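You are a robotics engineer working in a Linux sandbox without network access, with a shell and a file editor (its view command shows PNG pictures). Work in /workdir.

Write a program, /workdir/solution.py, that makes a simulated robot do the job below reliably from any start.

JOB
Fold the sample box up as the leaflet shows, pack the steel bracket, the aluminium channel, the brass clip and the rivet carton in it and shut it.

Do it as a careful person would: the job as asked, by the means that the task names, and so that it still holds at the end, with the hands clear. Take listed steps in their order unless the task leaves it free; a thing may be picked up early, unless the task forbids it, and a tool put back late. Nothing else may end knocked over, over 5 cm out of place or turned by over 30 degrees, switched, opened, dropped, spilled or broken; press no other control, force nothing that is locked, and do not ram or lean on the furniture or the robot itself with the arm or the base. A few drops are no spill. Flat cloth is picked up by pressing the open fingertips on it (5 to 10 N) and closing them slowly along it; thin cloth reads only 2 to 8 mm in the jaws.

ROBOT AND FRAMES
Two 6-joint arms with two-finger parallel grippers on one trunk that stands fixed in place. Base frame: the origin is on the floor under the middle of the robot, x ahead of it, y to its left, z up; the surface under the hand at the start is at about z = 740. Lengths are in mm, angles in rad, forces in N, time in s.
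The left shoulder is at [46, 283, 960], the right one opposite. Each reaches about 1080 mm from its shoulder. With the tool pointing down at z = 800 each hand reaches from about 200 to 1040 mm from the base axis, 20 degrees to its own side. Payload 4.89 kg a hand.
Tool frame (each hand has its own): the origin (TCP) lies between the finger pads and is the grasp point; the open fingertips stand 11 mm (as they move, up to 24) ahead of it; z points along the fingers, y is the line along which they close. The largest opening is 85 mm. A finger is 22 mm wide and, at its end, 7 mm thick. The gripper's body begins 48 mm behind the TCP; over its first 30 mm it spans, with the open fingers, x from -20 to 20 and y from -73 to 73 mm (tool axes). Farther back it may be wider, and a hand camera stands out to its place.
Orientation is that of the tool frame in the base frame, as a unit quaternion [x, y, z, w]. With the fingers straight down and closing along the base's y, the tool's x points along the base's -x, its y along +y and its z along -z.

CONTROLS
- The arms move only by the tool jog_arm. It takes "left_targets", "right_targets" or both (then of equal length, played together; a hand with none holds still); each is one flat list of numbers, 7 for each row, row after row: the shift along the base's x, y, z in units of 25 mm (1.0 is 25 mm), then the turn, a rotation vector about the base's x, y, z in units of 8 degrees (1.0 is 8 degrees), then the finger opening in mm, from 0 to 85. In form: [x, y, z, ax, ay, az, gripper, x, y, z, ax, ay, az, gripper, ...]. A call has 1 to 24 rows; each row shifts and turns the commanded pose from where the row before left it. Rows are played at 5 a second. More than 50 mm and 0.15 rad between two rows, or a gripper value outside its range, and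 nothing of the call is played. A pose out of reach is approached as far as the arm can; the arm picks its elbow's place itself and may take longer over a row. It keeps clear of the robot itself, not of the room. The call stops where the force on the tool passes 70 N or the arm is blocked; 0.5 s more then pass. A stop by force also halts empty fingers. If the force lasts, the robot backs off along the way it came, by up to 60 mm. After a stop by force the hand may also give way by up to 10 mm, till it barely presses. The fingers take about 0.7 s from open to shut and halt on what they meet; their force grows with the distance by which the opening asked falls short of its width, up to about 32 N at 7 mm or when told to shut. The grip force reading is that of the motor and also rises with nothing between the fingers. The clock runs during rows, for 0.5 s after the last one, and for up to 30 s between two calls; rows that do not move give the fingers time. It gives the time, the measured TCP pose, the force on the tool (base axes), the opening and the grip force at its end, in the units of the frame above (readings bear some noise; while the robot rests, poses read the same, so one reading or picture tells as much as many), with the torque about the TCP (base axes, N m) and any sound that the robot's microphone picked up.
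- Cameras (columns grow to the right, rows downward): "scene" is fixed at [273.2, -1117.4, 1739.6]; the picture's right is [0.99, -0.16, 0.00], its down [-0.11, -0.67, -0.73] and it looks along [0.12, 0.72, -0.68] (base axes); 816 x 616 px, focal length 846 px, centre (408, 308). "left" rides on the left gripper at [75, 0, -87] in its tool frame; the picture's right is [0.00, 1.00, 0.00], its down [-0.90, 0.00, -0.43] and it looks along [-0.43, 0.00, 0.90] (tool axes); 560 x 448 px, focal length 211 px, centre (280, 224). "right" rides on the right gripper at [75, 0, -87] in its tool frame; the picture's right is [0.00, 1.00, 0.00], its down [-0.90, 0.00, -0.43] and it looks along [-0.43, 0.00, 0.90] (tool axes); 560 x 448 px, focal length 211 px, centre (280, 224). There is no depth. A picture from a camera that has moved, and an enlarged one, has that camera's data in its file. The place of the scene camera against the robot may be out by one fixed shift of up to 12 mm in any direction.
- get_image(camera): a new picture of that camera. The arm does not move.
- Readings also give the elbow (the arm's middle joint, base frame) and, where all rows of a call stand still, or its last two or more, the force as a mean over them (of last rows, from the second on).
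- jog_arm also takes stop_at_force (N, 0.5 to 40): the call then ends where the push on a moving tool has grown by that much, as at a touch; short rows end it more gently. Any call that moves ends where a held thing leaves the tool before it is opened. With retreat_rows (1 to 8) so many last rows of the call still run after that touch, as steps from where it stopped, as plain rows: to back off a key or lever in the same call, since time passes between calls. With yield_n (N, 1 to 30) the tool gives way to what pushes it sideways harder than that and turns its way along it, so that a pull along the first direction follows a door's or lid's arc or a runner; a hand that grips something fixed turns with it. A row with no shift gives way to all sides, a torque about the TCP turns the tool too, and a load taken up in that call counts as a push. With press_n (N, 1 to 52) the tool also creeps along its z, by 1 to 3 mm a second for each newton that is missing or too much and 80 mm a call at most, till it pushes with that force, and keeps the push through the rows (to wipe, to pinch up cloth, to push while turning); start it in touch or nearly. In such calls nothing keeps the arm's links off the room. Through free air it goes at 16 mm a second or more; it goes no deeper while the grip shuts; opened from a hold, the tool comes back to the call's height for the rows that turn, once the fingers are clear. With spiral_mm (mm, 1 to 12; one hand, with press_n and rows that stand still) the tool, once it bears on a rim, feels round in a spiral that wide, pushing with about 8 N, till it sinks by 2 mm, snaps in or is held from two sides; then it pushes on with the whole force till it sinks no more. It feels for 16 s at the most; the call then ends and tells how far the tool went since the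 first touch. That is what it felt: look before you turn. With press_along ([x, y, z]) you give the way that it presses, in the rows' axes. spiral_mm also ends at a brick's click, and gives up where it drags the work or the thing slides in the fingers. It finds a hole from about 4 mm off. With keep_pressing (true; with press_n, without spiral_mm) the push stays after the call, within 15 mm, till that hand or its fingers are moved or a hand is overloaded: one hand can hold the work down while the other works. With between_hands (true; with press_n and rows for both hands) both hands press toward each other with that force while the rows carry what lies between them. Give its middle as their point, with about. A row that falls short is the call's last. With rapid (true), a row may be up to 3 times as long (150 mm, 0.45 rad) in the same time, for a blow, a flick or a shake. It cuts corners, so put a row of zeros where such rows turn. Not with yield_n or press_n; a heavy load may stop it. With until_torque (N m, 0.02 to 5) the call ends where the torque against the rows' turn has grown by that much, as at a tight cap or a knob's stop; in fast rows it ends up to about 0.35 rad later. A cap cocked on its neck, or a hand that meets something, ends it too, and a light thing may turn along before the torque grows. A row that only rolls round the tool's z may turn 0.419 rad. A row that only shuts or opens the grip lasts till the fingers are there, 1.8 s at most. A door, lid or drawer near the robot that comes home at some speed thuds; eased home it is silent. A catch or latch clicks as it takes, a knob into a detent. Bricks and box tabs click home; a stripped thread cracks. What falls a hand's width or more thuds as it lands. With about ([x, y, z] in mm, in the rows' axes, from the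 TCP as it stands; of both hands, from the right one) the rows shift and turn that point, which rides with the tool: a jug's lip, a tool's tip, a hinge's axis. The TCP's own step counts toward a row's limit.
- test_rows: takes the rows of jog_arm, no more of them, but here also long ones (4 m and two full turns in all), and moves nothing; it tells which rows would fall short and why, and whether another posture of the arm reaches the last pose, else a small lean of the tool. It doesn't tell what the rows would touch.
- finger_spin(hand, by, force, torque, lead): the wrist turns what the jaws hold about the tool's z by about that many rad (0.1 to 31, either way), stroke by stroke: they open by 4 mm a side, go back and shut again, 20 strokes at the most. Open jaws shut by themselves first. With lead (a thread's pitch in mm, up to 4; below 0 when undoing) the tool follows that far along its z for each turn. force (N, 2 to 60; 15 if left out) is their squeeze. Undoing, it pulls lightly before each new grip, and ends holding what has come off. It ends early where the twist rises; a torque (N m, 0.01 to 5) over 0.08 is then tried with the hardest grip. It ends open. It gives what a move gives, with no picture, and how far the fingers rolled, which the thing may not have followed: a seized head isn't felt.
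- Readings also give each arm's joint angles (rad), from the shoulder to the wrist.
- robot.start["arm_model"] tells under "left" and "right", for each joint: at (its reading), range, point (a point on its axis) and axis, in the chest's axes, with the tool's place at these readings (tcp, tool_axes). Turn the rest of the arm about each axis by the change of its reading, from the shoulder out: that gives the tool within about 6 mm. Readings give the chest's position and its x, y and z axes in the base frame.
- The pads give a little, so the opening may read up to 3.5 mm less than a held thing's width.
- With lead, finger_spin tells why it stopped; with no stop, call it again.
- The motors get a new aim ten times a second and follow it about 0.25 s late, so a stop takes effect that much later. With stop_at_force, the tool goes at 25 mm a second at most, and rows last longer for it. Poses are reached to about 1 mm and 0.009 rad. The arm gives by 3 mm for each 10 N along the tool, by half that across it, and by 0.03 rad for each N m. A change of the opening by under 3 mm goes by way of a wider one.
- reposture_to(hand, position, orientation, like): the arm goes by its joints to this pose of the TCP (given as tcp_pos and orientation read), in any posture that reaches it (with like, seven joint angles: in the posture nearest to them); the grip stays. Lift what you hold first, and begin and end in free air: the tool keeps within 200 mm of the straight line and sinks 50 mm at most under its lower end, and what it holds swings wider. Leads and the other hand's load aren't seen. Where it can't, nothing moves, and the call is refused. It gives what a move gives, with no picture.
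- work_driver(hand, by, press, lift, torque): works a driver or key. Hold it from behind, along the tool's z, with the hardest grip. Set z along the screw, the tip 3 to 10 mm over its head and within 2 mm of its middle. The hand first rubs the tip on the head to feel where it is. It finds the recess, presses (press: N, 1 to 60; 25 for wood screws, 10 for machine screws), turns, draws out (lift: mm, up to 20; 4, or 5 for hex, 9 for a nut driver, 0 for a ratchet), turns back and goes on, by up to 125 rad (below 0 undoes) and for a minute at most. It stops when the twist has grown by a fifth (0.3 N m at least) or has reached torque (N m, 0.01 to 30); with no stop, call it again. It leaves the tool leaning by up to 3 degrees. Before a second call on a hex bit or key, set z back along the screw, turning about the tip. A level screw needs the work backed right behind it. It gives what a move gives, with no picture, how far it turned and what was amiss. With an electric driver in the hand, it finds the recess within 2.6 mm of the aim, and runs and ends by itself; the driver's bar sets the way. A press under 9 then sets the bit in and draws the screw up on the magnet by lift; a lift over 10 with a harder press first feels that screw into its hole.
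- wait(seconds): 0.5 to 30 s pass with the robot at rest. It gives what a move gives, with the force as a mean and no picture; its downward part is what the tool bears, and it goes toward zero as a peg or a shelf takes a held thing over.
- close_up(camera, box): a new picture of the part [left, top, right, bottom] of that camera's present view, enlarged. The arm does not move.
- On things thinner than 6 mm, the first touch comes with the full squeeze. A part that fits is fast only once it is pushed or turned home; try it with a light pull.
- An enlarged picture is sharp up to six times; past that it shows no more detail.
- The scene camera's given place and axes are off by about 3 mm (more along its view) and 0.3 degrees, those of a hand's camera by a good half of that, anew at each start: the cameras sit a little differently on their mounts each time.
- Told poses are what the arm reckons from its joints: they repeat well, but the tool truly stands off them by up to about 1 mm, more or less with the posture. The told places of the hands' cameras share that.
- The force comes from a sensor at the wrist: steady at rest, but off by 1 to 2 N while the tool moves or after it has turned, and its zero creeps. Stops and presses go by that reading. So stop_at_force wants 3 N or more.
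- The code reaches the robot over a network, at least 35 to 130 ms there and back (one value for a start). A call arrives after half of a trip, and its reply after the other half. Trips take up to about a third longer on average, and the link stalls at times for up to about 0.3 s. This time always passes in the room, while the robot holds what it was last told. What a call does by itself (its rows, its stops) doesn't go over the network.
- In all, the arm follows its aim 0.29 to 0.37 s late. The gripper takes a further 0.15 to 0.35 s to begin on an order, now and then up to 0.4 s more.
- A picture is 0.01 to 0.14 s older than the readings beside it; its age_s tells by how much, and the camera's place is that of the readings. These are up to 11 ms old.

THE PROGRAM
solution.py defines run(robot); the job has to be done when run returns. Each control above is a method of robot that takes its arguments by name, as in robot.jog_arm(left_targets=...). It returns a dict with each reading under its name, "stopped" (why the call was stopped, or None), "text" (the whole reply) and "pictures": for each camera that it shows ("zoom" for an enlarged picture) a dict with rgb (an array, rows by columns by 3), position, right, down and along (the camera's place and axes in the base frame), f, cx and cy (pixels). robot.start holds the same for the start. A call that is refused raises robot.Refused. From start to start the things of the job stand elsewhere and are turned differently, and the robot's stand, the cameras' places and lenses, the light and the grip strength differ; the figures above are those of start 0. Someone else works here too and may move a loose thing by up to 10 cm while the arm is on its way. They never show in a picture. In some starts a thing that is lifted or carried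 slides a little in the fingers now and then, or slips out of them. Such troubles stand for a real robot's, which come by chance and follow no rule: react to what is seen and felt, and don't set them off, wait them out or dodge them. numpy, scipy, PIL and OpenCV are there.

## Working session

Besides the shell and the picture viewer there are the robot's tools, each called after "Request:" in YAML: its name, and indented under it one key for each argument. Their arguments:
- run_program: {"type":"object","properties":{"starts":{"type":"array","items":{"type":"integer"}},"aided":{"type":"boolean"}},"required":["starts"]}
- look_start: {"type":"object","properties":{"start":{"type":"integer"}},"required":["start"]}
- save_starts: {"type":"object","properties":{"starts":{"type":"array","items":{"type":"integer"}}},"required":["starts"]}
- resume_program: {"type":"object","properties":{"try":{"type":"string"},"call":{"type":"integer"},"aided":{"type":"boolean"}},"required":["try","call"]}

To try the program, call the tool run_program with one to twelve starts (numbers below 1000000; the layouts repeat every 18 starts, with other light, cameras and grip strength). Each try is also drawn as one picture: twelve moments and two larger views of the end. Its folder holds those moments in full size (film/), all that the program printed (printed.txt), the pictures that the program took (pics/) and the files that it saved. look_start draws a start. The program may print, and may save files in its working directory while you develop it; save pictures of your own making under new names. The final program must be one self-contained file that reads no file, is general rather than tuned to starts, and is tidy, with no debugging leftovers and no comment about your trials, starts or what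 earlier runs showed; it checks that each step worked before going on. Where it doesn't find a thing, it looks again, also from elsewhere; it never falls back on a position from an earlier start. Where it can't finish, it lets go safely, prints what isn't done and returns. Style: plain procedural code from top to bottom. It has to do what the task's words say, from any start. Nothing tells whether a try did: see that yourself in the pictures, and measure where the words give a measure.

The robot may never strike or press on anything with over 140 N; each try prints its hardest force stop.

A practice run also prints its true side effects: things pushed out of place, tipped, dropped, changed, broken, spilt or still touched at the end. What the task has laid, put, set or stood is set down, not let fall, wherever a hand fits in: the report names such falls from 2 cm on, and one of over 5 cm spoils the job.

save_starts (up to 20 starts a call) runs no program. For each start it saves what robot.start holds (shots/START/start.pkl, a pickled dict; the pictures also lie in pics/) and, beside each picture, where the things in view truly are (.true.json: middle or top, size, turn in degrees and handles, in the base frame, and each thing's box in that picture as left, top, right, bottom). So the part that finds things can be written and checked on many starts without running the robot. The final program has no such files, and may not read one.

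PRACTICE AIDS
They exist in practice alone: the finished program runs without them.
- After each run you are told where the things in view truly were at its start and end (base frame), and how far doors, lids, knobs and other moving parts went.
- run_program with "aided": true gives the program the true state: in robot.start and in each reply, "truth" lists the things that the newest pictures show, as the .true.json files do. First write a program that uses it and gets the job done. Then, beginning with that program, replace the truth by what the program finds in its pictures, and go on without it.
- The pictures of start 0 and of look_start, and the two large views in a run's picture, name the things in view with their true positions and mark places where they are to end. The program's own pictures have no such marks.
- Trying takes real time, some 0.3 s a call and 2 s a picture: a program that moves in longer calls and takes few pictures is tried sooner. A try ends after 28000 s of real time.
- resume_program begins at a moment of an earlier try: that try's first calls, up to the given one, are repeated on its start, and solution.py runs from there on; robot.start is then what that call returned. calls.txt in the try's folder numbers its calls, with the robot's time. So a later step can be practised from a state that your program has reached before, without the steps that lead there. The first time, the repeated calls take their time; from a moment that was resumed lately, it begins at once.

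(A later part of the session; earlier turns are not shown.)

```bash
cd /workdir && wc -l parts/* && cat ed.py mk.sh dev.py solution.py && cat parts/1_head.py parts/2_move.py
```

```text
   82 parts/1_head.py
  133 parts/2_move.py
  163 parts/3_see.py
  125 parts/4_place.py
  259 parts/5_fold.py
  143 parts/6_pack.py
   64 parts/7_run.py
  969 total
def sub(f,a,b):
    f='/workdir/parts/'+[x for x in __import__('os').listdir('/workdir/parts') if x.startswith(str(f))][0] if isinstance(f,int) else f
    s=open(f).read();assert s.count(a)==1,(f,a,s.count(a));open(f,'w').write(s.replace(a,b))
def func(n,name,new):
    import re,os
    f='/workdir/parts/'+[x for x in os.listdir('/workdir/parts') if x.startswith(str(n))][0];s=open(f).read()
    m=re.search(r'^def '+name+r'\(.*?(?=^\S|\Z)',s,re.S|re.M);assert m,name
    open(f,'w').write(s[:m.start()]+(new.strip('\n')+'\n\n\n' if new else '')+s[m.end():])
#!/bin/bash
cd /workdir; cat parts/[0-9]_*.py > main.py; python3 -m pyflakes main.py 2>/dev/null; python3 -c "import ast;ast.parse(open('main.py').read())"
"dev wrapper: loads main.py, logs moves and truth"
import sys,inspect,pickle,json,types,traceback,numpy as np
M=types.ModuleType('main');exec(compile(open('/workdir/main.py').read(),'main.py','exec'),M.__dict__)
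LOG=open('log.txt','w');T={};A={};SNAP=[];N=[0]
def f(v): return '('+','.join(f'{x:.1f}' for x in v)+')'
def log(*a): print(*a,file=LOG,flush=True)
def where(): return '<'.join(f'{s.function}:{s.lineno}' for s in inspect.stack(0) if s.filename=='main.py' and s.function not in('move','wait','look','run','carry_out','<listcomp>'))
def say(*a): log('SAY',*a);print(*a)
M.print=say
def short(n): return n[11:].replace('left','far').replace('right','near').replace('lid wing','wing').replace('lid flap','flap')
def truth(r):
    s=''
    for t in r.get('truth',[]):
        T[t['name']]=t
        if 'now' in t and t['name'].startswith('sample box'):
            k=short(t['name'])
            if abs(t['now']-A.get(k,0))>1.2: s+=f" {k}={t['now']:.0f};";A[k]=t['now']
    if s: log('   T',s)
class Robot:
    def __init__(s,r): s.r=r;s.start=r.start;s.Refused=r.Refused
    def __getattr__(s,k):
        def call(**kw):
            r=getattr(s.r,k)(**kw);N[0]+=1
            if k in('jog_arm','wait'):
                t=f"{N[0]} t{r['t']:.0f} {where()}"
                for h in M.HANDS:
                    if k=='wait' or h+'_targets' in kw:
                        R=M.spin(-M.now.box['yaw']);p=np.array(r[h+'_tcp_pos']);tip=p+M.Rotation.from_quat(r[h+'_orientation']).apply(M.TIP)
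                        t+=f" {h[0]}{f(M.to_box(tip))} e{f(R.apply(p-M.now.aim[h][0]))} F{f(R.apply(r[h+'_ft_force']))} g{r[h+'_opening']}"
                log(t)
                x=[l for l in r['text'].split('\n') if not l.startswith(('t:','left_','right_','chest','left joints','right joints','stops so far'))]
                if x and 'as was asked' not in r['text']: log('   !',' | '.join(x)[:300])
            elif 'pictures' in r: log(N[0],'pic',kw['camera'],where());truth(r)
            return r
        return call
chart=M.chart
def chart2():
    chart();b=M.now.box;t=T.get('sample box');s=f"SURVEY {N[0]} box({b['x']:.0f},{b['y']:.0f},{b['yaw']:.1f})"
    if t: s+=f" err({b['x']-t['centre'][0]:.1f},{b['y']-t['centre'][1]:.1f},{(b['yaw']-t['yaw'])%360-180:.1f}) tilt{t['tilt']} "+' '.join(f'{k}:{b[k]:.0f}/{v:.0f}' for k,v in A.items() if abs(b[k]-v)>4)
    else: s+=' '+' '.join(f'{k}:{v:.0f}' for k,v in b.items() if k in M.PANELS and (not SNAP or v!=SNAP[-1]['box'][k]))
    log(s);SNAP.append(dict(n=N[0],box=dict(b),A=dict(A),T=dict(T),clicks=M.now.clicks));json.dump(SNAP,open('snap.json','w'),default=float)
M.chart=chart2
bp=M.best_place
def best_place(s):
    p=bp(s)
    if p is not None: log('PLAN',f(p))
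    return p
M.best_place=best_place
co=M.carry_out
def carry_out(steps): log('STEP',N[0],steps[0].title);co(steps)
M.carry_out=carry_out
def zoom(p=(0,0,20),half=150):
    c=SCENE[0];d=M.to_base(p)-c['position'];z=d@c['along'];u,v=c['cx']+c['f']*(d@c['right'])/z,c['cy']+c['f']*(d@c['down'])/z;k=half*c['f']/z
    M.now.robot.close_up(camera='scene',box=[int(max(0,u-k*1.32)),int(max(0,v-k)),int(min(816,u+k*1.32)),int(min(616,v+k))])
M.zoom=zoom;SCENE=[None]
def run(robot):
    SCENE[0]=robot.start['pictures']['scene']
    try: M.run(Robot(robot))
    except Exception: print(traceback.format_exc()[-900:])
def resume(robot,folder,call,first,last=None):
    "call: the last jog before a survey's pictures"
    S=json.load(open(f'/workdir/runs/{folder}/snap.json'));snap=([s for s in S if s['n']>=call]+S[-1:])[0]
    SCENE[0]={k:np.array(v) for k,v in json.load(open(f'/workdir/runs/{folder}/pics/000_scene.json')).items()} if __import__('os').path.exists(f'/workdir/runs/{folder}/pics/000_scene.json') else robot.get_image(camera='scene')['pictures']['scene']
    M.STEPS[:]=M.STEPS[first:last]
    def find_box(): M.now.box=snap['box'];M.now.clicks=snap['clicks'];M.now.bare=np.zeros(M.MAP_SIZE[::-1],bool)
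    M.find_box=find_box
    try: M.run(Robot(robot))
    except Exception: print(traceback.format_exc()[-900:])
def raw(robot,folder,call,grip,press={}):
    snap=[s for s in json.load(open(f'/workdir/runs/{folder}/snap.json')) if s['n']<=call][-1]
    SCENE[0]={k:np.array(v) for k,v in json.load(open(f'/workdir/runs/{folder}/pics/000_scene.json')).items()}
    n=M.now;n.robot=Robot(robot);n.reply=robot.start;n.box=snap['box'];n.clicks=snap['clicks'];n.bare=np.zeros(M.MAP_SIZE[::-1],bool)
    n.aim={h:(M.measured(h)[0]-press.get(h,0)*M.UP,M.measured(h)[1],g) for h,g in zip(M.HANDS,grip)}
import sys; sys.path.insert(0,'/workdir')
from dev import *
"""Fold the sample box as its leaflet shows, pack four things in it and shut it.

Lengths are in mm and angles in degrees. The box frame lies on the table under the middle of the
box's floor: X points to the side wall far from the robot, Y to the front wall and Z up.
"""
import re
from collections import namedtuple
from contextlib import suppress
from itertools import product
from operator import itemgetter
from types import SimpleNamespace

import cv2
import numpy as np
from scipy.spatial.transform import Rotation

HANDS = ('left', 'right')
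SHOULDER = {'left': np.array([60, 420]), 'right': np.array([60, -420])}
REACH = (292, 880)  # level distance of a wrist from its shoulder
NEAREST_X = 240  # keeps a low hand off the robot's stand
TABLE = 740.0
UP = np.array([0, 0, 1.0])
TIP = np.array([0, 0, 24.0])  # shut fingertips in the tool frame
HOVER = 110
ATTEMPTS = 4

CARD = 3.0  # thickness; the hinges lie halfway up
SPLAY = -38  # creasing a side wall bends its ears outward
MAP_ORIGIN = np.array([100, -950])  # the map of the table has one cell for each mm
MAP_SIZE = (900, 1450)


def mirrored(*half):
    return list(half) + [(-x, y) for x, y in reversed(half)]


# Panels of the flat blank: (parent, point on the hinge, way out from the hinge, outline).
PANELS = {
    'floor': (None, None, None, mirrored((81.5, -86.6), (81.5, 86.6))),
    'front wall': ('floor', (0, 86.6), (0, 1), mirrored((83.3, 86.6), (83.3, 134.6))),
    'wall top': ('front wall', (0, 134.6), (0, 1), mirrored((79, 134.6), (79, 141.4))),
    'inner wall': ('wall top', (0, 141.4), (0, 1), mirrored((79, 141.4), (76.5, 189.3))),
    'back wall': ('floor', (0, -86.6), (0, -1), mirrored((81.7, -86.6), (81.7, -134.7))),
    'lid': ('back wall', (0, -134.7), (0, -1), mirrored((78, -134.7), (78, -298))),
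    'flap': ('lid', (0, -298), (0, -1), mirrored((72, -298), (61, -338))),
}
SIDES = {'far': 1, 'near': -1}
for side, sign in SIDES.items():
    for part, parent, *shape in (
            ('side', 'floor', (81.5, 0), (1, 0), [(81.5, -84), (130, -84), (130, 84), (81.5, 84)]),
            ('front ear', side + ' side', (106, 83.5), (0, 1),
             [(84.8, 83.5), (128.3, 83.5), (128.3, 123.5), (118, 143.5), (84.8, 143.5)]),
            ('back ear', side + ' side', (106, -83.5), (0, -1),
             [(84.8, -83.5), (128.3, -83.5), (128.3, -119), (118, -139), (84.8, -139)]),
            ('wing', 'lid', (77.3, -228), (1, 0),
             [(78, -141), (86, -143), (93, -148), (102, -159), (117.5, -186), (117.5, -276), (78, -291)])):
        PANELS[f'{side} {part}'] = (parent, *(np.multiply(points, (sign, 1)) for points in shape))

# Each thing is a profile of (across, up) points drawn out to a length. The fingers close across it
# on `width`, and set it down at `slot` in the box.
Thing = namedtuple('Thing', 'length profile red width slot')
THINGS = {
    'steel bracket': Thing(34, mirrored((30, 1), (14, 1), (14, 19)), False, 28, (38, -28)),
    'aluminium channel': Thing(56, mirrored((16, 19), (16, 0)), False, 32, (-31, -33)),
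    'brass clip': Thing(30, [(8, 19)] + mirrored((17, 19), (17, 0)), False, 34, (38, 40)),
    'rivet carton': Thing(55, mirrored((18, 0), (18, 19)), True, 36, (-31, 30)),
}

# What is known so far. `aim` holds each hand's commanded (position, turn, opening); `box` holds
# the box's x, y and yaw in the base frame and the angle of each panel against its parent;
# `handle` is the X at which the flap is taken.
now = SimpleNamespace(robot=None, reply=None, aim={}, box={}, views=[], bare=None, clicks=0, handle=0)


class Setback(Exception):
    """A step went wrong and may be tried again."""


class GiveUp(Exception):
    """The job cannot be finished."""


# ---------------------------------------------------------------- frames and the box's shape

def cos(angle):
    return np.cos(np.radians(angle))


def sin(angle):
    return np.sin(np.radians(angle))


def spin(angle, axis='z'):
    return Rotation.from_euler(axis, angle, degrees=True)


def to_base(points, box=None):
    box = box or now.box
    return spin(box['yaw']).apply(points) + (box['x'], box['y'], TABLE)


def to_box(points):
    return spin(-now.box['yaw']).apply(np.subtract(points, (now.box['x'], now.box['y'], TABLE)))


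def folded(name, points, box=None):
    """Where points of a panel of the flat blank stand in the box frame, as the box is folded."""
    box = box or now.box
    points = np.array(points, float)
    while name != 'floor':
        parent, hinge, out, _ = PANELS[name]
        out = np.array([*out, 0])
        along = ((points - (*hinge, 0)) @ out)[..., None]
        above = points[..., 2:] - CARD / 2
        c, s = cos(box[name]) - 1, sin(box[name])
        points = points + (along * c - above * s) * out + (along * s + above * c) * UP
        name = parent
    return points


# ---------------------------------------------------------------- moving the hands

def tool(yaw=0, lean=0, toward=0):
    """Fingers down, closing along Y turned by `yaw`, with the wrist leaning `toward` a bearing."""
    tilt = Rotation.from_rotvec(np.radians(lean) * np.array([-sin(toward), cos(toward), 0]))
    return tilt * spin(yaw) * spin(180, 'y')


def reach(opening):
    """How far the fingertips stand ahead of the TCP."""
    return float(np.interp(opening, (0, 20, 40, 60, 85), (24, 23.7, 22, 18.7, 11.5)))


def pose(point, turn, opening=0, at=TIP, rows=1):
    """A waypoint that puts the tool's point `at` on `point` of the box frame, in `rows` at least."""
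    return to_base(np.subtract(point, turn.apply(at))), spin(now.box['yaw']) * turn, opening, rows


def measured(hand):
    return np.array(now.reply[hand + '_tcp_pos']), Rotation.from_quat(now.reply[hand + '_orientation'])


def fingertip(hand, at=TIP):
    position, turn = measured(hand)
    return to_box(position + turn.apply(at))


def force(hand):
    return spin(-now.box['yaw']).apply(now.reply[hand + '_ft_force'])


def raised(hand, height=HOVER, rows=1):
    """The waypoint straight above the hand with its fingertips at `height` at least."""
    position, turn, opening = now.aim[hand]
    short = height - to_box(position + turn.apply(TIP))[2]
    return position + max(short, 0) * UP, turn, opening, rows


def interpolate(paths):
    """Cut the hands' waypoints into rows that are short enough and played together."""
    rows = {hand: [now.aim[hand]] for hand in paths}
    for index in range(max(map(len, paths.values()))):
        count, legs = 1, {}
        for hand, path in paths.items():
            start, start_turn, _ = rows[hand][-1]
            position, turn, opening, least = path[index] if index < len(path) else (*rows[hand][-1], 1)
            shift, twist = position - start, (turn * start_turn.inv()).as_rotvec()
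            legs[hand] = start, start_turn, shift, twist, opening
            count = max(count, least, int(np.ceil(max(np.linalg.norm(shift) / 45, np.linalg.norm(twist) / 0.14))))
        for hand, (start, start_turn, shift, twist, opening) in legs.items():
            rows[hand] += [(start + shift * share, Rotation.from_rotvec(twist * share) * start_turn, opening)
                           for share in np.arange(1, count + 1) / count]
    return {hand: path[1:] for hand, path in rows.items()}


def move(touch=None, **paths):
    """Take the hands through their waypoints. With `touch` (N), end at a touch and tell if there was one."""
    rows = interpolate(paths)
    while any(rows.values()):
        call = {'stop_at_force': touch} if touch else {}
        for hand, path in rows.items():
            call[hand + '_targets'] = targets = []
            for position, turn, opening in path[:24]:
                shift = (position - now.aim[hand][0]) / 25
                twist = np.degrees((turn * now.aim[hand][1].inv()).as_rotvec()) / 8
                targets += map(float, (*shift, *twist, opening))
                now.aim[hand] = position, turn, opening
        now.reply = now.robot.jog_arm(**call)
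        now.clicks += ''.join(re.findall('heard:.*', now.reply['text'])).count('click')
        reason = now.reply['stopped']
        if 'out of reach' in now.reply['text']:
            short = max(np.linalg.norm(measured(hand)[0] - now.aim[hand][0]) for hand in rows)
            now.aim = {hand: (*measured(hand), now.aim[hand][2]) for hand in HANDS}
            raise Setback(f'a hand fell short by {short:.0f} mm')
        if not reason:
            rows = {hand: path[24:] for hand, path in rows.items()}
            continue
        # A stop resets the aim of both hands, so a hand that was pressing has to be told again.
        row = re.search(r'in row (\d+)', now.reply['text'])
        played = int(row.group(1)) - 1 if row else 24
        rest = {hand: [(*aim, 1) for aim in rows.get(hand, [])[played:] or [now.aim[hand]]] for hand in HANDS}
        now.aim = {hand: (*measured(hand), now.aim[hand][2]) for hand in HANDS}
        if 'left the tool' in reason:
            rows = interpolate(rest)
        elif touch and 'as was asked' in reason:
            return True
        else:
            raise Setback(reason)
    return False


def wait(seconds):
    now.reply = now.robot.wait(seconds=seconds)
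```

```bash
cd /workdir && cat parts/3_see.py
```

```text
# ---------------------------------------------------------------- seeing

def look(camera):
    """Take a picture, lay it on the map of the table and sort its cells into table, card and other."""
    picture = now.robot.get_image(camera=camera)['pictures'][camera]
    level = np.log(cv2.GaussianBlur(picture['rgb'].astype(np.float32), (0, 0), 0.7) + 4)
    tint = level[..., ::2] - level[..., 1:2]
    green = np.array([-0.22, -0.15])
    for spread in (0.16, 0.1, 0.08):
        alike = np.linalg.norm(tint - green, axis=2) < spread
        green = np.median(tint[alike], axis=0) if alike.mean() > 0.01 else green
    tint = (tint - green).astype(np.float32)
    brownness, offness = tint @ (2.15, -0.79), np.abs(tint @ (0.34, 0.94))
    odd = (offness > 0.11) | (np.abs(brownness - 0.5) > 1)
    evidence = np.clip((brownness - 0.5) * 4, -1, 1) * ~odd

    row, column = np.indices(evidence.shape)
    fingers = (row > picture['cy'] + 0.05 * picture['f']) & (level.max(axis=2) < np.log(45))
    clear = cv2.dilate(fingers.astype(np.uint8), np.ones((25, 25), np.uint8)) == 0

    eye = np.array(picture['position']) - (*MAP_ORIGIN, TABLE)
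    lens = np.array([[picture['f'], 0, picture['cx'] - 0.5], [0, picture['f'], picture['cy'] - 0.5], [0, 0, 1]])
    axes = np.array([picture['right'], picture['down'], picture['along']])
    rays = np.dstack([column, row, np.ones_like(row)]) @ np.linalg.inv(lens).T @ axes
    clear &= rays[..., 2] < -0.4 * np.linalg.norm(rays, axis=2)
    to_picture = lens @ axes @ np.column_stack([(1, 0, 0), (0, 1, 0), -eye])

    def laid(image):
        return cv2.warpPerspective(image.astype(np.float32), to_picture, MAP_SIZE,
                                   flags=cv2.INTER_LINEAR | cv2.WARP_INVERSE_MAP)

    return SimpleNamespace(eye=eye, seen=laid(clear) > 0.99, card=laid(evidence * clear), odd=laid(odd) > 0.5,
                           tint=laid(tint), light=laid(level.mean(axis=2)))


def cast(view, points):
    """The map cells in front of which the view sees points of the base frame."""
    points = points - (*MAP_ORIGIN, TABLE)
    depth = np.maximum(view.eye[2] - points[..., 2:], 20)
    return view.eye[:2] + (points[..., :2] - view.eye[:2]) * view.eye[2] / depth


def corners(box):
    return [to_base(folded(name, [(*point, z) for point in panel[3] for z in (0, CARD)], box), box)
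            for name, panel in PANELS.items()]


def silhouette(view, faces, corner=(0, 0), size=MAP_SIZE):
    mask = np.zeros(size[::-1], np.uint8)
    for points in faces:
        cells = np.round((cast(view, points) - corner) * 16).astype(np.int32)
        cv2.fillConvexPoly(mask, cv2.convexHull(cells), 1, shift=4)
    return mask


def match(views, box):
    """How much more card than table the views show where the box would be."""
    panels = corners(box)
    masks = [silhouette(view, panels) for view in views]
    return sum(cv2.mean(view.card, mask)[0] * cv2.countNonZero(mask) for view, mask in zip(views, masks))


def climb(score, state, changes, steps):
    """Apply the changes to the state, in ever smaller steps, for as long as its score rises."""
    best = score(state)
    for step in steps:
        improved = True
        while improved:
            improved = False
            for change in changes:
                for size in (step, -step):
                    trial = {**state, **{key: state[key] + size * share for key, share in change.items()}}
                    result = score(trial)
                    if result > best + 1:
                        state, best, improved = trial, result, True
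                        break
    return state


def fit(views, box, angles=()):
    """Shift and turn the box, and bend the named panels, till it matches the views best."""
    changes = [{'x': 1}, {'y': 1}, {'yaw': 0.3}, {'yaw': 0.3, 'x': -0.6}] + [{name: 1} for name in angles]
    return climb(lambda trial: match(views, trial), box, changes, (16, 4, 1.5, 0.5))


def misfit(views):
    """The area (mm²) of table that shows where the box is taken to be."""
    panels = corners(now.box)
    return max(np.sum((view.card < -0.5) & (cv2.erode(silhouette(view, panels), np.ones((13, 13), np.uint8)) > 0))
               for view in views)


def find_blank(views):
    """The pose of the flat blank, from the largest patch of card."""
    card = cv2.morphologyEx(np.uint8(sum(view.card for view in views) > 0.5), cv2.MORPH_OPEN, np.ones((9, 9), np.uint8))
    card = cv2.morphologyEx(card, cv2.MORPH_CLOSE, np.ones((9, 9), np.uint8))
    patches = cv2.findContours(card, cv2.RETR_EXTERNAL, cv2.CHAIN_APPROX_SIMPLE)[0]
    if not patches:
        return now.box
    middle, size, angle = cv2.minAreaRect(max(patches, key=cv2.contourArea))
    x, y = middle + MAP_ORIGIN
    yaw = (angle + (90 if size[0] > size[1] else 0) + 90) % 180 - 90
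    guesses = [{**now.box, 'x': x - 74 * sin(a), 'y': y + 74 * cos(a), 'yaw': a} for a in (yaw, yaw - np.copysign(180, yaw))]
    return fit(views, max(guesses, key=lambda box: match(views, box)))


def ear_angle(view, name):
    """The angle of an upright ear, from the dark line of its cut top edge."""
    if match(now.views, {**now.box, name: SPLAY}) > match(now.views, {**now.box, name: 90}):
        return SPLAY
    _, hinge, out, _ = PANELS[name]
    edge = [(np.copysign(128, hinge[0]), hinge[1] + distance * out[1], CARD / 2) for distance in range(16, 42, 2)]
    lines = cv2.morphologyEx(view.light, cv2.MORPH_BLACKHAT, np.ones((7, 7), np.uint8))
    lines = np.sqrt(cv2.dilate(lines, np.ones((5, 5), np.uint8)))

    def likelihood(angle):
        column, row = cast(view, to_base(folded(name, edge, {**now.box, name: angle}))).round().astype(int).T
        return lines[row, column].mean() + 0.08 * (75 <= angle <= 120)

    return max(range(-45, 146, 5), key=likelihood)


def patches(view):
    """Patches the size of a small thing that are neither table nor card: (corner, mask, whether red)."""
    odd = cv2.morphologyEx(np.uint8(view.seen & view.odd), cv2.MORPH_CLOSE, np.ones((3, 3), np.uint8))
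    _, labels, stats, middles = cv2.connectedComponentsWithStats(cv2.erode(odd, np.ones((9, 9), np.uint8)))
    for label in np.nonzero((stats[:, 4] > 150) & (stats[:, 2:4].max(axis=1) < 85))[0]:
        corner = np.clip(middles[label].astype(int) - 60, 0, np.subtract(MAP_SIZE, 120))
        window = np.s_[corner[1]:corner[1] + 120, corner[0]:corner[0] + 120]
        core = np.uint8(labels[window] == label)
        near = cv2.distanceTransform(1 - core, cv2.DIST_L2, 5) < 14
        mask = near & (odd[window] > 0)
        if view.seen[window][near].mean() > 0.92:
            yield corner, mask, np.mean(view.tint[window][mask].sum(axis=1) > 0.8) > 0.1


def fit_thing(view, corner, mask, name):
    """How well (in thousandths) the thing's shape can cover a patch, and its pose there."""
    thing = THINGS[name]
    faces = np.array([[(end * thing.length / 2, *point) for point in pair for end in (1, -1)]
                      for pair in zip(thing.profile, thing.profile[1:])])

    def overlap(place):
        shape = silhouette(view, to_base(faces.reshape(-1, 3), place).reshape(faces.shape), corner, mask.shape) > 0
        return 1000 * np.sum(shape & mask) / np.sum(shape | mask)

    middle, _, angle = cv2.minAreaRect(cv2.findNonZero(np.uint8(mask)))
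    x, y = MAP_ORIGIN + view.eye[:2] + (corner + middle - view.eye[:2]) * (1 - 9 / view.eye[2])
    places = [climb(overlap, {'x': x, 'y': y, 'yaw': angle + turn}, [{'x': 1}, {'y': 1}, {'yaw': 3}], (4, 1.5, 0.5))
              for turn in (0, 90, 180, 270)]
    place = max(places, key=overlap)
    return overlap(place), place


def sight(view):
    """The poses of the things that a view shows, by name."""
    found = []
    for corner, mask, red in patches(view):
        fits = [(*fit_thing(view, corner, mask, name), name) for name, thing in THINGS.items() if thing.red == red]
        found.append(max(fits, key=itemgetter(0)))
    return {name: place for overlap, place, name in sorted(found, key=itemgetter(0)) if overlap > 660}
```

```bash
cd /workdir && cat parts/4_place.py parts/5_fold.py
```

```text
def stand_back(height=250):
    """Lift both hands clear and take them to where their cameras overlook the box."""
    paths = {}
    for hand, y in zip(HANDS, (120, -230)):
        lookout = pose((40, y, height), tool(), 85, at=(0, 0, 0), rows=2)
        paths[hand] = [raised(hand, rows=3), lookout, lookout]
    move(**paths)


def chart():
    """Note where the newest views show bare table or the box, and where anything else."""
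    panels = corners(now.box)
    seen, taken = False, False
    for view in now.views:
        box = cv2.dilate(silhouette(view, panels), np.ones((13, 13), np.uint8)) > 0
        seen, taken = seen | view.seen, taken | (view.seen & (view.card > -0.5) & ~box)
    now.bare = np.where(seen, ~taken, now.bare)


def survey(*angles):
    """Measure the box's pose and the angles of the named panels; look again from higher up if need be."""
    for height in (250, 250, 380, 250):
        stand_back(height)
        now.views, before = [look(hand) for hand in HANDS], now.box
        now.box = fit(now.views, fit(now.views, before), angles)
        still = np.hypot(now.box['x'] - before['x'], now.box['y'] - before['y']) < 30
        if still and match(now.views, now.box) > 40000:
            return chart()
    raise GiveUp('the box is not to be seen')


def find_box():
    """Rise above everything on the table and search it for the flat blank."""
    now.box = {**dict.fromkeys(PANELS, 0.0), 'x': 0, 'y': 0, 'yaw': 0}
    now.bare = np.zeros(MAP_SIZE[::-1], bool)
    move(**{hand: [raised(hand, 340)] for hand in HANDS})
    for x, y in ((400, -150), (500, -350), (500, 100)):
        now.box.update(x=x, y=y, yaw=0)
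        stand_back(380)
        now.views = [look(hand) for hand in HANDS]
        now.box = find_blank(now.views)
        if match(now.views, now.box) > 90000 and abs(now.box['yaw']) < 75:
            return chart()
    raise GiveUp('no flat box lies on the table the way that the arms can fold it')


# ---------------------------------------------------------------- making room

def distance_inside(mask):
    """For each cell, how far it lies inside the mask; below zero outside."""
    inside, outside = (cv2.distanceTransform(np.uint8(part), cv2.DIST_L2, 5) for part in (mask, ~mask))
    return inside - outside


def lookup(layer, points):
    """What a layer of the map holds at points (x, y) of the base frame."""
    column, row = np.clip(points - MAP_ORIGIN, 0, np.subtract(MAP_SIZE, 1)).astype(int).T
    return layer[row, column]


def table_top():
    bare = cv2.morphologyEx(np.uint8(now.bare), cv2.MORPH_OPEN, np.ones((25, 25), np.uint8))
    outline = max(cv2.findContours(bare, cv2.RETR_EXTERNAL, cv2.CHAIN_APPROX_SIMPLE)[0], key=cv2.contourArea)
    return cv2.fillConvexPoly(np.zeros_like(bare), cv2.convexHull(outline), 1) > 0


def box_outline():
    """Points round the box as seen from straight above, in the box frame."""
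    above = SimpleNamespace(eye=np.array([0, 0, 1e6]))
    cells = cv2.findContours(silhouette(above, corners(now.box)), cv2.RETR_EXTERNAL, cv2.CHAIN_APPROX_NONE)[0]
    return [to_box((*cell + MAP_ORIGIN, TABLE))[:2] for cell in np.vstack(cells)[::25, 0]]


def best_place(steps):
    """The (x, y, yaw) of the box that best suits the first of the steps, or None if it lies well enough."""
    table = table_top()
    things = cv2.morphologyEx(np.uint8(table & ~now.bare), cv2.MORPH_OPEN, np.ones((13, 13), np.uint8))
    to_edge, to_things = distance_inside(table), distance_inside(things == 0)
    here = np.array([now.box['x'], now.box['y'], now.box['yaw']])
    places = np.vstack([here, np.mgrid[-180:181:6, -180:181:10, -18:19:3].reshape(3, -1).T + (*here[:2], 0)])
    stages = [here + share * (places - here) for share in (0.3, 0.6, 1)]
    stages = [(stage[:, 0], stage[:, 1], cos(stage[:, 2]), sin(stage[:, 2])) for stage in stages]

    def spot(point, stage=-1):
        x, y, c, s = stages[stage]
        return np.column_stack([x + point[0] * c - point[1] * s, y + point[0] * s + point[1] * c])

    def lack(distances, point, radius, stage=-1):
        return np.maximum(radius - lookup(distances, spot(point, stage)), 0) ** 2

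    cost = 0.3 * np.linalg.norm(places[:, :2] - here[:2], axis=1) + (places[:, 2] / 6) ** 4
    for point in box_outline():
        cost += lack(to_edge, point, 5) / 10 + lack(to_things, point, 15)
        cost += lack(to_things, point, 3, 0) + lack(to_things, point, 3, 1)
    for step in steps:
        strain = sum(lack(to_things, (x, y), radius) for x, y, radius in step.room)
        for hand, point in zip(HANDS, step.hands):
            stretch = np.linalg.norm(spot(point) - SHOULDER[hand], axis=1)
            beyond = np.max([REACH[0] - stretch, stretch - REACH[1], NEAREST_X - spot(point)[:, 0]], axis=0)
            strain = strain + lack(to_edge, point, 22) + np.maximum(beyond, 0) ** 2
        cost += strain if step is steps[0] else np.minimum(strain / 20, 30)
    return places[np.argmin(cost)] if cost[0] > cost.min() + 100 else None


def slide_box(place):
    """Draw the box over the table to another place by its flap."""
    angle = grip_flap()
    start = np.array([now.box['x'], now.box['y'], now.box['yaw']])
    path = []
    for share in np.linspace(0, 1, 16):
        now.box.update(zip(('x', 'y', 'yaw'), start + share * (place - start)))
        path.append(on_flap(angle + 0.5))
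    move(right=path)
    release_flap(angle + 0.5)


def make_room(steps):
    for _ in range(3):
        place = best_place(steps)
        if place is None:
            return
        slide_box(place)
        survey()


# ---------------------------------------------------------------- folding

def confirm_box():
    if misfit([look(hand) for hand in HANDS]) > 1000:
        raise Setback('the box has been moved')


def other(hand):
    return HANDS[1 - HANDS.index(hand)]


def edge_grip(hand, name):
    """The turn of the tool, and its point, with which the side of the shut fingers meets a panel's edge."""
    out = PANELS[name][2]
    turn = tool(0 if out[0] else 90 if hand == 'left' else -90)
    return turn, TIP + turn.inv().apply((-10 * out[0], -10 * out[1], 0))


def beside(hand, name, distance, z, rows=1):
    """The waypoint with the side of the shut fingertips so far out from a panel's hinge."""
    _, hinge, out, _ = PANELS[name]
    turn, contact = edge_grip(hand, name)
    x, y = hinge + distance * np.array(out)
    return pose((now.handle if name == 'flap' else x, y, z), turn, at=contact, rows=rows)


def pin(hand, name, width, spot, lean):
    """Bring a hand over a panel's edge and lay the other hand's fingertips on `spot` of the parent panel."""
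    holder, top = other(hand), folded(PANELS[name][0], (*spot, CARD))
    hover = HOVER + 1.5 * top[2]
    move(**{hand: [beside(hand, name, width + 6, z) for z in (hover + 60, hover)],
            holder: [pose((*top[:2], z), lean) for z in (hover + 60, hover)]})
    confirm_box()
    move(**{holder: [pose(top + 10 * UP, lean), pose((*spot, 5), lean, rows=1 + int(top[2] / 8))]})
    move(**{hand: [beside(hand, name, width + 6, 7, rows=4)]})


def pry(hand, name, width, spot, lean, press, push, strokes=(35,)):
    """Break the crease of a panel that lies on the table, and return how far the box gave way.

    The other hand pins the parent panel at `spot`, aiming `press` mm into it. The fingers push on
    the panel's edge with `push` newtons and lift it by friction, to each angle of `strokes` in
    turn. A short first stroke leaves the edge proud of the table, which gives the next a surer hold.
    """
    hinge, out = (np.array([*vector, 0]) for vector in PANELS[name][1:3])
    contact = edge_grip(hand, name)[1]

    def at(distance, z, rows=1):
        return beside(hand, name, distance, z, rows)

    pin(hand, name, width, spot, lean)
    if not move(**{hand: [at(width + 6, -4, 8)]}, touch=3):
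        raise Setback('no table under the fingers')
    floor, idle = fingertip(hand)[2], force(hand)
    move(**{hand: [at(width + 6, floor + 2), at(width + 3, floor + 1)],
            other(hand): [pose((*spot, CARD - press), lean, rows=4)]})

    # A push along the arm makes the hand rise or sink a little.
    outward = now.aim[hand][0][:2] - SHOULDER[hand]
    sag = -0.1 * spin(now.box['yaw']).apply(out)[:2] @ outward / np.linalg.norm(outward)
    distance, z = width - 6, floor + 0.6 + 9 * sag
    move(**{hand: [at(distance, z, 4)]})
    for _ in range(4):
        missing = push - (force(hand) - idle) @ out
        if missing < 2:
            break
        step = np.clip(missing / 1.4, 1, 5)
        distance, z = distance - step, z + floor + 0.6 - fingertip(hand, contact)[2] + 1.4 * step * sag
        move(**{hand: [at(distance, z, 2)]})
    edge = (fingertip(hand, contact) - hinge) @ out
    give = edge - width + 0.5

    def arc(angles):
        return [at(give + (distance - give) * cos(a), z + width * sin(a)) for a in angles]

    for top in strokes:
        move(**{hand: [at(edge + 0.3, floor + 0.6, 2), at(edge + 0.3, floor - 1.5, 2)]})
        move(**{hand: [at(distance, z - 1, 3)]})
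        move(**{hand: arc(a for a in (0.5, 1.5, 3, 5, 8, 12, 16, 21, 27, 35) if a <= top)})
        if top < strokes[-1]:
            move(**{hand: arc(np.linspace(top, 2.5, 6)) + [at(edge + 1.5, z + width * sin(2), 3)]})
    return give


def push_up(name, width, give, angle=90):
    """Get well under a panel's raised edge and push the panel up to `angle`."""
    def at(distance, z):
        return beside('right', name, give + distance, z)

    move(right=[at(width - 2, width / 2), at(width + 5, 10), at(width + 4, 2.5)])
    move(right=[at((width - 4) * cos(a), width * min(sin(a) - 0.2, 0.72))
                for a in (15, 22, 30, 38, 46, 55, 65, 78, 90) if a <= angle])


def crease(name, give, radius, angle, seconds):
    """Bend a standing panel well past where it is to stay, and ease it back."""
    def at(a):
        return beside('right', name, give + radius * cos(a) + 1.5 * sin(a), 1.5 + radius * sin(a) - 1.5 * cos(a))

    move(right=[at(a) for a in np.linspace(100, angle, 7)])
    wait(seconds)
    move(right=[at(a) for a in np.linspace(angle - 15, 0.4 * angle, 5)])
    move(right=[raised('right', 80)])


def fold_side(side):
    sign, name = SIDES[side], side + ' side'
    give = pry('right', name, 48.5, (-50 * sign, 0), tool(0, 36, 90 + 19 * sign), press=11, push=15)
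    push_up(name, 48.5, give)
    crease(name, give, 36, 165, 8)
    now.box.update({name: 92, side + ' front ear': SPLAY, side + ' back ear': SPLAY})
    survey(name, side + ' front ear', side + ' back ear')
    return now.box[name] > 75


def fold_ear(side, end):
    """Sweep an ear round its hinge with one finger and pinch it against its side wall."""
    sign, name = SIDES[side], f'{side} {end} ear'
    if end == 'front':
        hand, way, spot, lean = 'left', 1, np.array([0, -50, CARD]), tool(0, 35, -90)
    else:
        hand, way, spot, lean = 'right', -1, np.array([0, 82, 51]), tool(0, 12, 90)
    holder, turn = other(hand), tool(90 * way)

    def at(x, y, z, opening=45, rows=1):
        return pose((sign * (x + opening / 2), way * y, z), turn, opening, (0, 0, reach(opening)), rows)

    def pinch(opening, z, rows):
        return at(85 - opening, 60, z, opening, rows)

    move(**{hand: [at(124, 93, HOVER + 50), at(124, 93, HOVER)], holder: [pose((*spot[:2], HOVER), lean)]})
    confirm_box()
    move(**{holder: [pose(spot + 9 * UP, lean), pose(spot - 6 * UP, lean, rows=3)]})
    move(**{hand: [at(124, 93, 9, rows=4), at(112, 122, 9), at(88, 140, 9), at(64, 134, 10), at(51, 115, 14, rows=2),
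                   at(52, 94, 19, rows=2), at(57, 80, 22), at(62, 62, 22)]})
    move(**{hand: [pinch(30, 22, 2), pinch(20, 22, 2), pinch(12, 22, 3)]})
    wait(1)
    move(**{hand: [pinch(22, 22, 3), pinch(30, 22, 2), pinch(30, HOVER, 2)]})
    now.box[name] = 95
    survey(side + ' side')
    now.box[name] = ear_angle(now.views[HANDS.index(hand)], name)
    return now.box[name] >= 75


def fold_front():
    """Raise the front wall, roll it over the ears and press its tabs into the slots."""
    lean = tool(0, 35, -90)
    if now.box['front wall'] < 15:
        give = pry('left', 'front wall', 101.4, (0, -40), lean, press=7, push=8, strokes=(8, 35))
    else:
        give = 0
        pin('left', 'front wall', 101.4, (0, -40), lean)
        move(right=[pose((0, -40, CARD - 7), lean, rows=4)])

    def over(a, radius):
        return beside('left', 'front wall', give + radius * cos(a) + 1.5 * sin(a), 49.5 + radius * sin(a) - 1.5 * cos(a))

    def astride(opening, z, outside, rows=1):
        return pose((0, outside - opening / 2, z), tool(), opening, (0, 0, reach(opening)), rows)

    move(left=[beside('left', 'front wall', give + 95 * cos(a), 3 + 95 * sin(a)) for a in (45, 55, 65, 78)])
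    move(left=[over(90, 40)] + [over(a, 38) for a in (105, 120, 135)] + [over(a, 34) for a in (150, 165, 175)])
    move(left=[pose((0, 66, 56), tool())], right=[raised('right', 20)])
    move(right=[pose((0, 0, 12), lean), pose((0, 0, -6), lean, rows=3)])
    move(left=[astride(36, 57, 92, 4), astride(36, 45, 90), astride(36, 8, 89, 6)])
    move(left=[astride(30, 8, 89, 2), astride(24, 9, 89, 2), astride(18, 11, 89, 2), astride(12, 14, 89, 2),
               astride(3, 18, 84.5, 2), astride(3, 26, 84.5, 4)])
    move(left=[astride(3, 15, 84.5, 2), astride(3, 6, 84.5, 6), astride(7, 6, 86.5, 4), astride(7, 2.5, 86.5, 4)])
    move(left=[astride(24, 10, 95, 4), astride(24, 62, 95), astride(0, 62, 81, 4)])
    move(left=[astride(0, 42, 81, 3), astride(0, 37, 81, 3)])
    move(left=[raised('left', rows=3)])
    now.box.update({'front wall': 90, 'wall top': 90, 'inner wall': 90, 'far side': 90, 'near side': 90})
    if now.clicks < 2:
        survey('front wall', 'wall top', 'inner wall')
        return False
    survey('front wall')
    return now.box['front wall'] > 75


def on_flap(angle, opening=0, away=0, rows=1):
    """The waypoint with the lower finger under the flap, while the back wall and lid stand at `angle`."""
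    point = spin(-angle, 'x').apply((0, -229 - opening / 15 - away, 7.5 if opening else 11)) + (now.handle, -86.6, 1.5)
    return pose(point, tool(0, 50 - 0.85 * angle, -90), opening, (0, -opening / 2, reach(opening)), rows)


def lid_slope():
    end = folded('lid', (0, -298, 1.5))
    return np.degrees(np.arctan2(max(end[2] - 1.5, 0), -86.6 - end[1]))


def grip_flap():
    """Pinch the flap, after turning it up just enough for a handle if it lies flat; return the lid's slope."""
    cramped = np.linalg.norm(to_base((0, -450, 0))[:2] - SHOULDER['right']) < REACH[0] + 10
    now.handle = 48 if cramped else 0
    if now.box['flap'] < 10:
        lean = tool(0, 32 if now.box['far back ear'] > 45 else 42, 90)
        give = pry('right', 'flap', 40, (now.handle, -190), lean, press=13, push=17)
        push_up('flap', 40, give, 65)
        move(right=[beside('right', 'flap', 50, 25)])
        now.box['flap'] = 30
        survey()
    angle = lid_slope()
    move(right=[pose((now.handle, -370, 220), tool(0, 25, -90), 46), on_flap(angle + 15, 46, 50)])
    confirm_box()
    move(right=[on_flap(angle, 46, 50, 4)])
    move(right=[on_flap(angle, 46, rows=4)] + [on_flap(angle, opening) for opening in range(42, 5, -4)])
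    move(right=[on_flap(angle, rows=5)])
    if now.reply['right_opening'] < 0.6:
        now.box['flap'] = 0
        raise Setback('the fingers missed the flap')
    return angle


def release_flap(angle):
    position, turn, _, _ = on_flap(angle)
    move(right=[on_flap(angle), (position, turn, 16, 4), (position - turn.apply(40 * UP), turn, 24, 3)])
    move(right=[raised('right', 220)])


def hold_side_wall():
    lean = tool(0, 45, 90)
    move(left=[pose((-81.5, 20, HOVER), lean), pose((-81.5, 20, 57), lean), pose((-81.5, 20, 41), lean, rows=3)])


def raise_back():
    """Swing the back wall up against the ears, then ease it back so that the lid's wings can be creased."""
    start = grip_flap()
    hold_side_wall()
    move(right=[on_flap(angle) for angle in np.linspace(start + 3, 104, 16)])
    wait(1)
    move(right=[on_flap(angle) for angle in np.linspace(98, 5, 16)])
    release_flap(18)
    now.box.update({'back wall': 15, 'lid': 0})
    survey('back wall', 'lid')
    return lid_slope() > 5


def fold_wing(side):
    sign, name = SIDES[side], side + ' wing'
    give = pry('right', name, 40.2, (-42 * sign, -222), tool(0, 37, 90 + 15 * sign), press=14, push=17)
    push_up(name, 40.2, give)
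    crease(name, give, 28, 174, 2)
    now.box[name] = 95
    survey(name, 'back wall', 'lid')
    return now.box[name] > 75


def fold_flap():
    """Crease the flap only so far that it will still spring against the front wall and hold the lid."""
    spot, lean = (now.handle, -190), tool(0, 30, 90)
    pin('right', 'flap', 46, spot, lean)
    move(left=[pose((*spot, CARD - 10), lean, rows=4)])
    push_up('flap', 40, -2)
    crease('flap', -2, 28, 100, 1)
    now.box['flap'] = 53
    survey('flap', 'back wall', 'lid')
    return now.box['flap'] > 40
```

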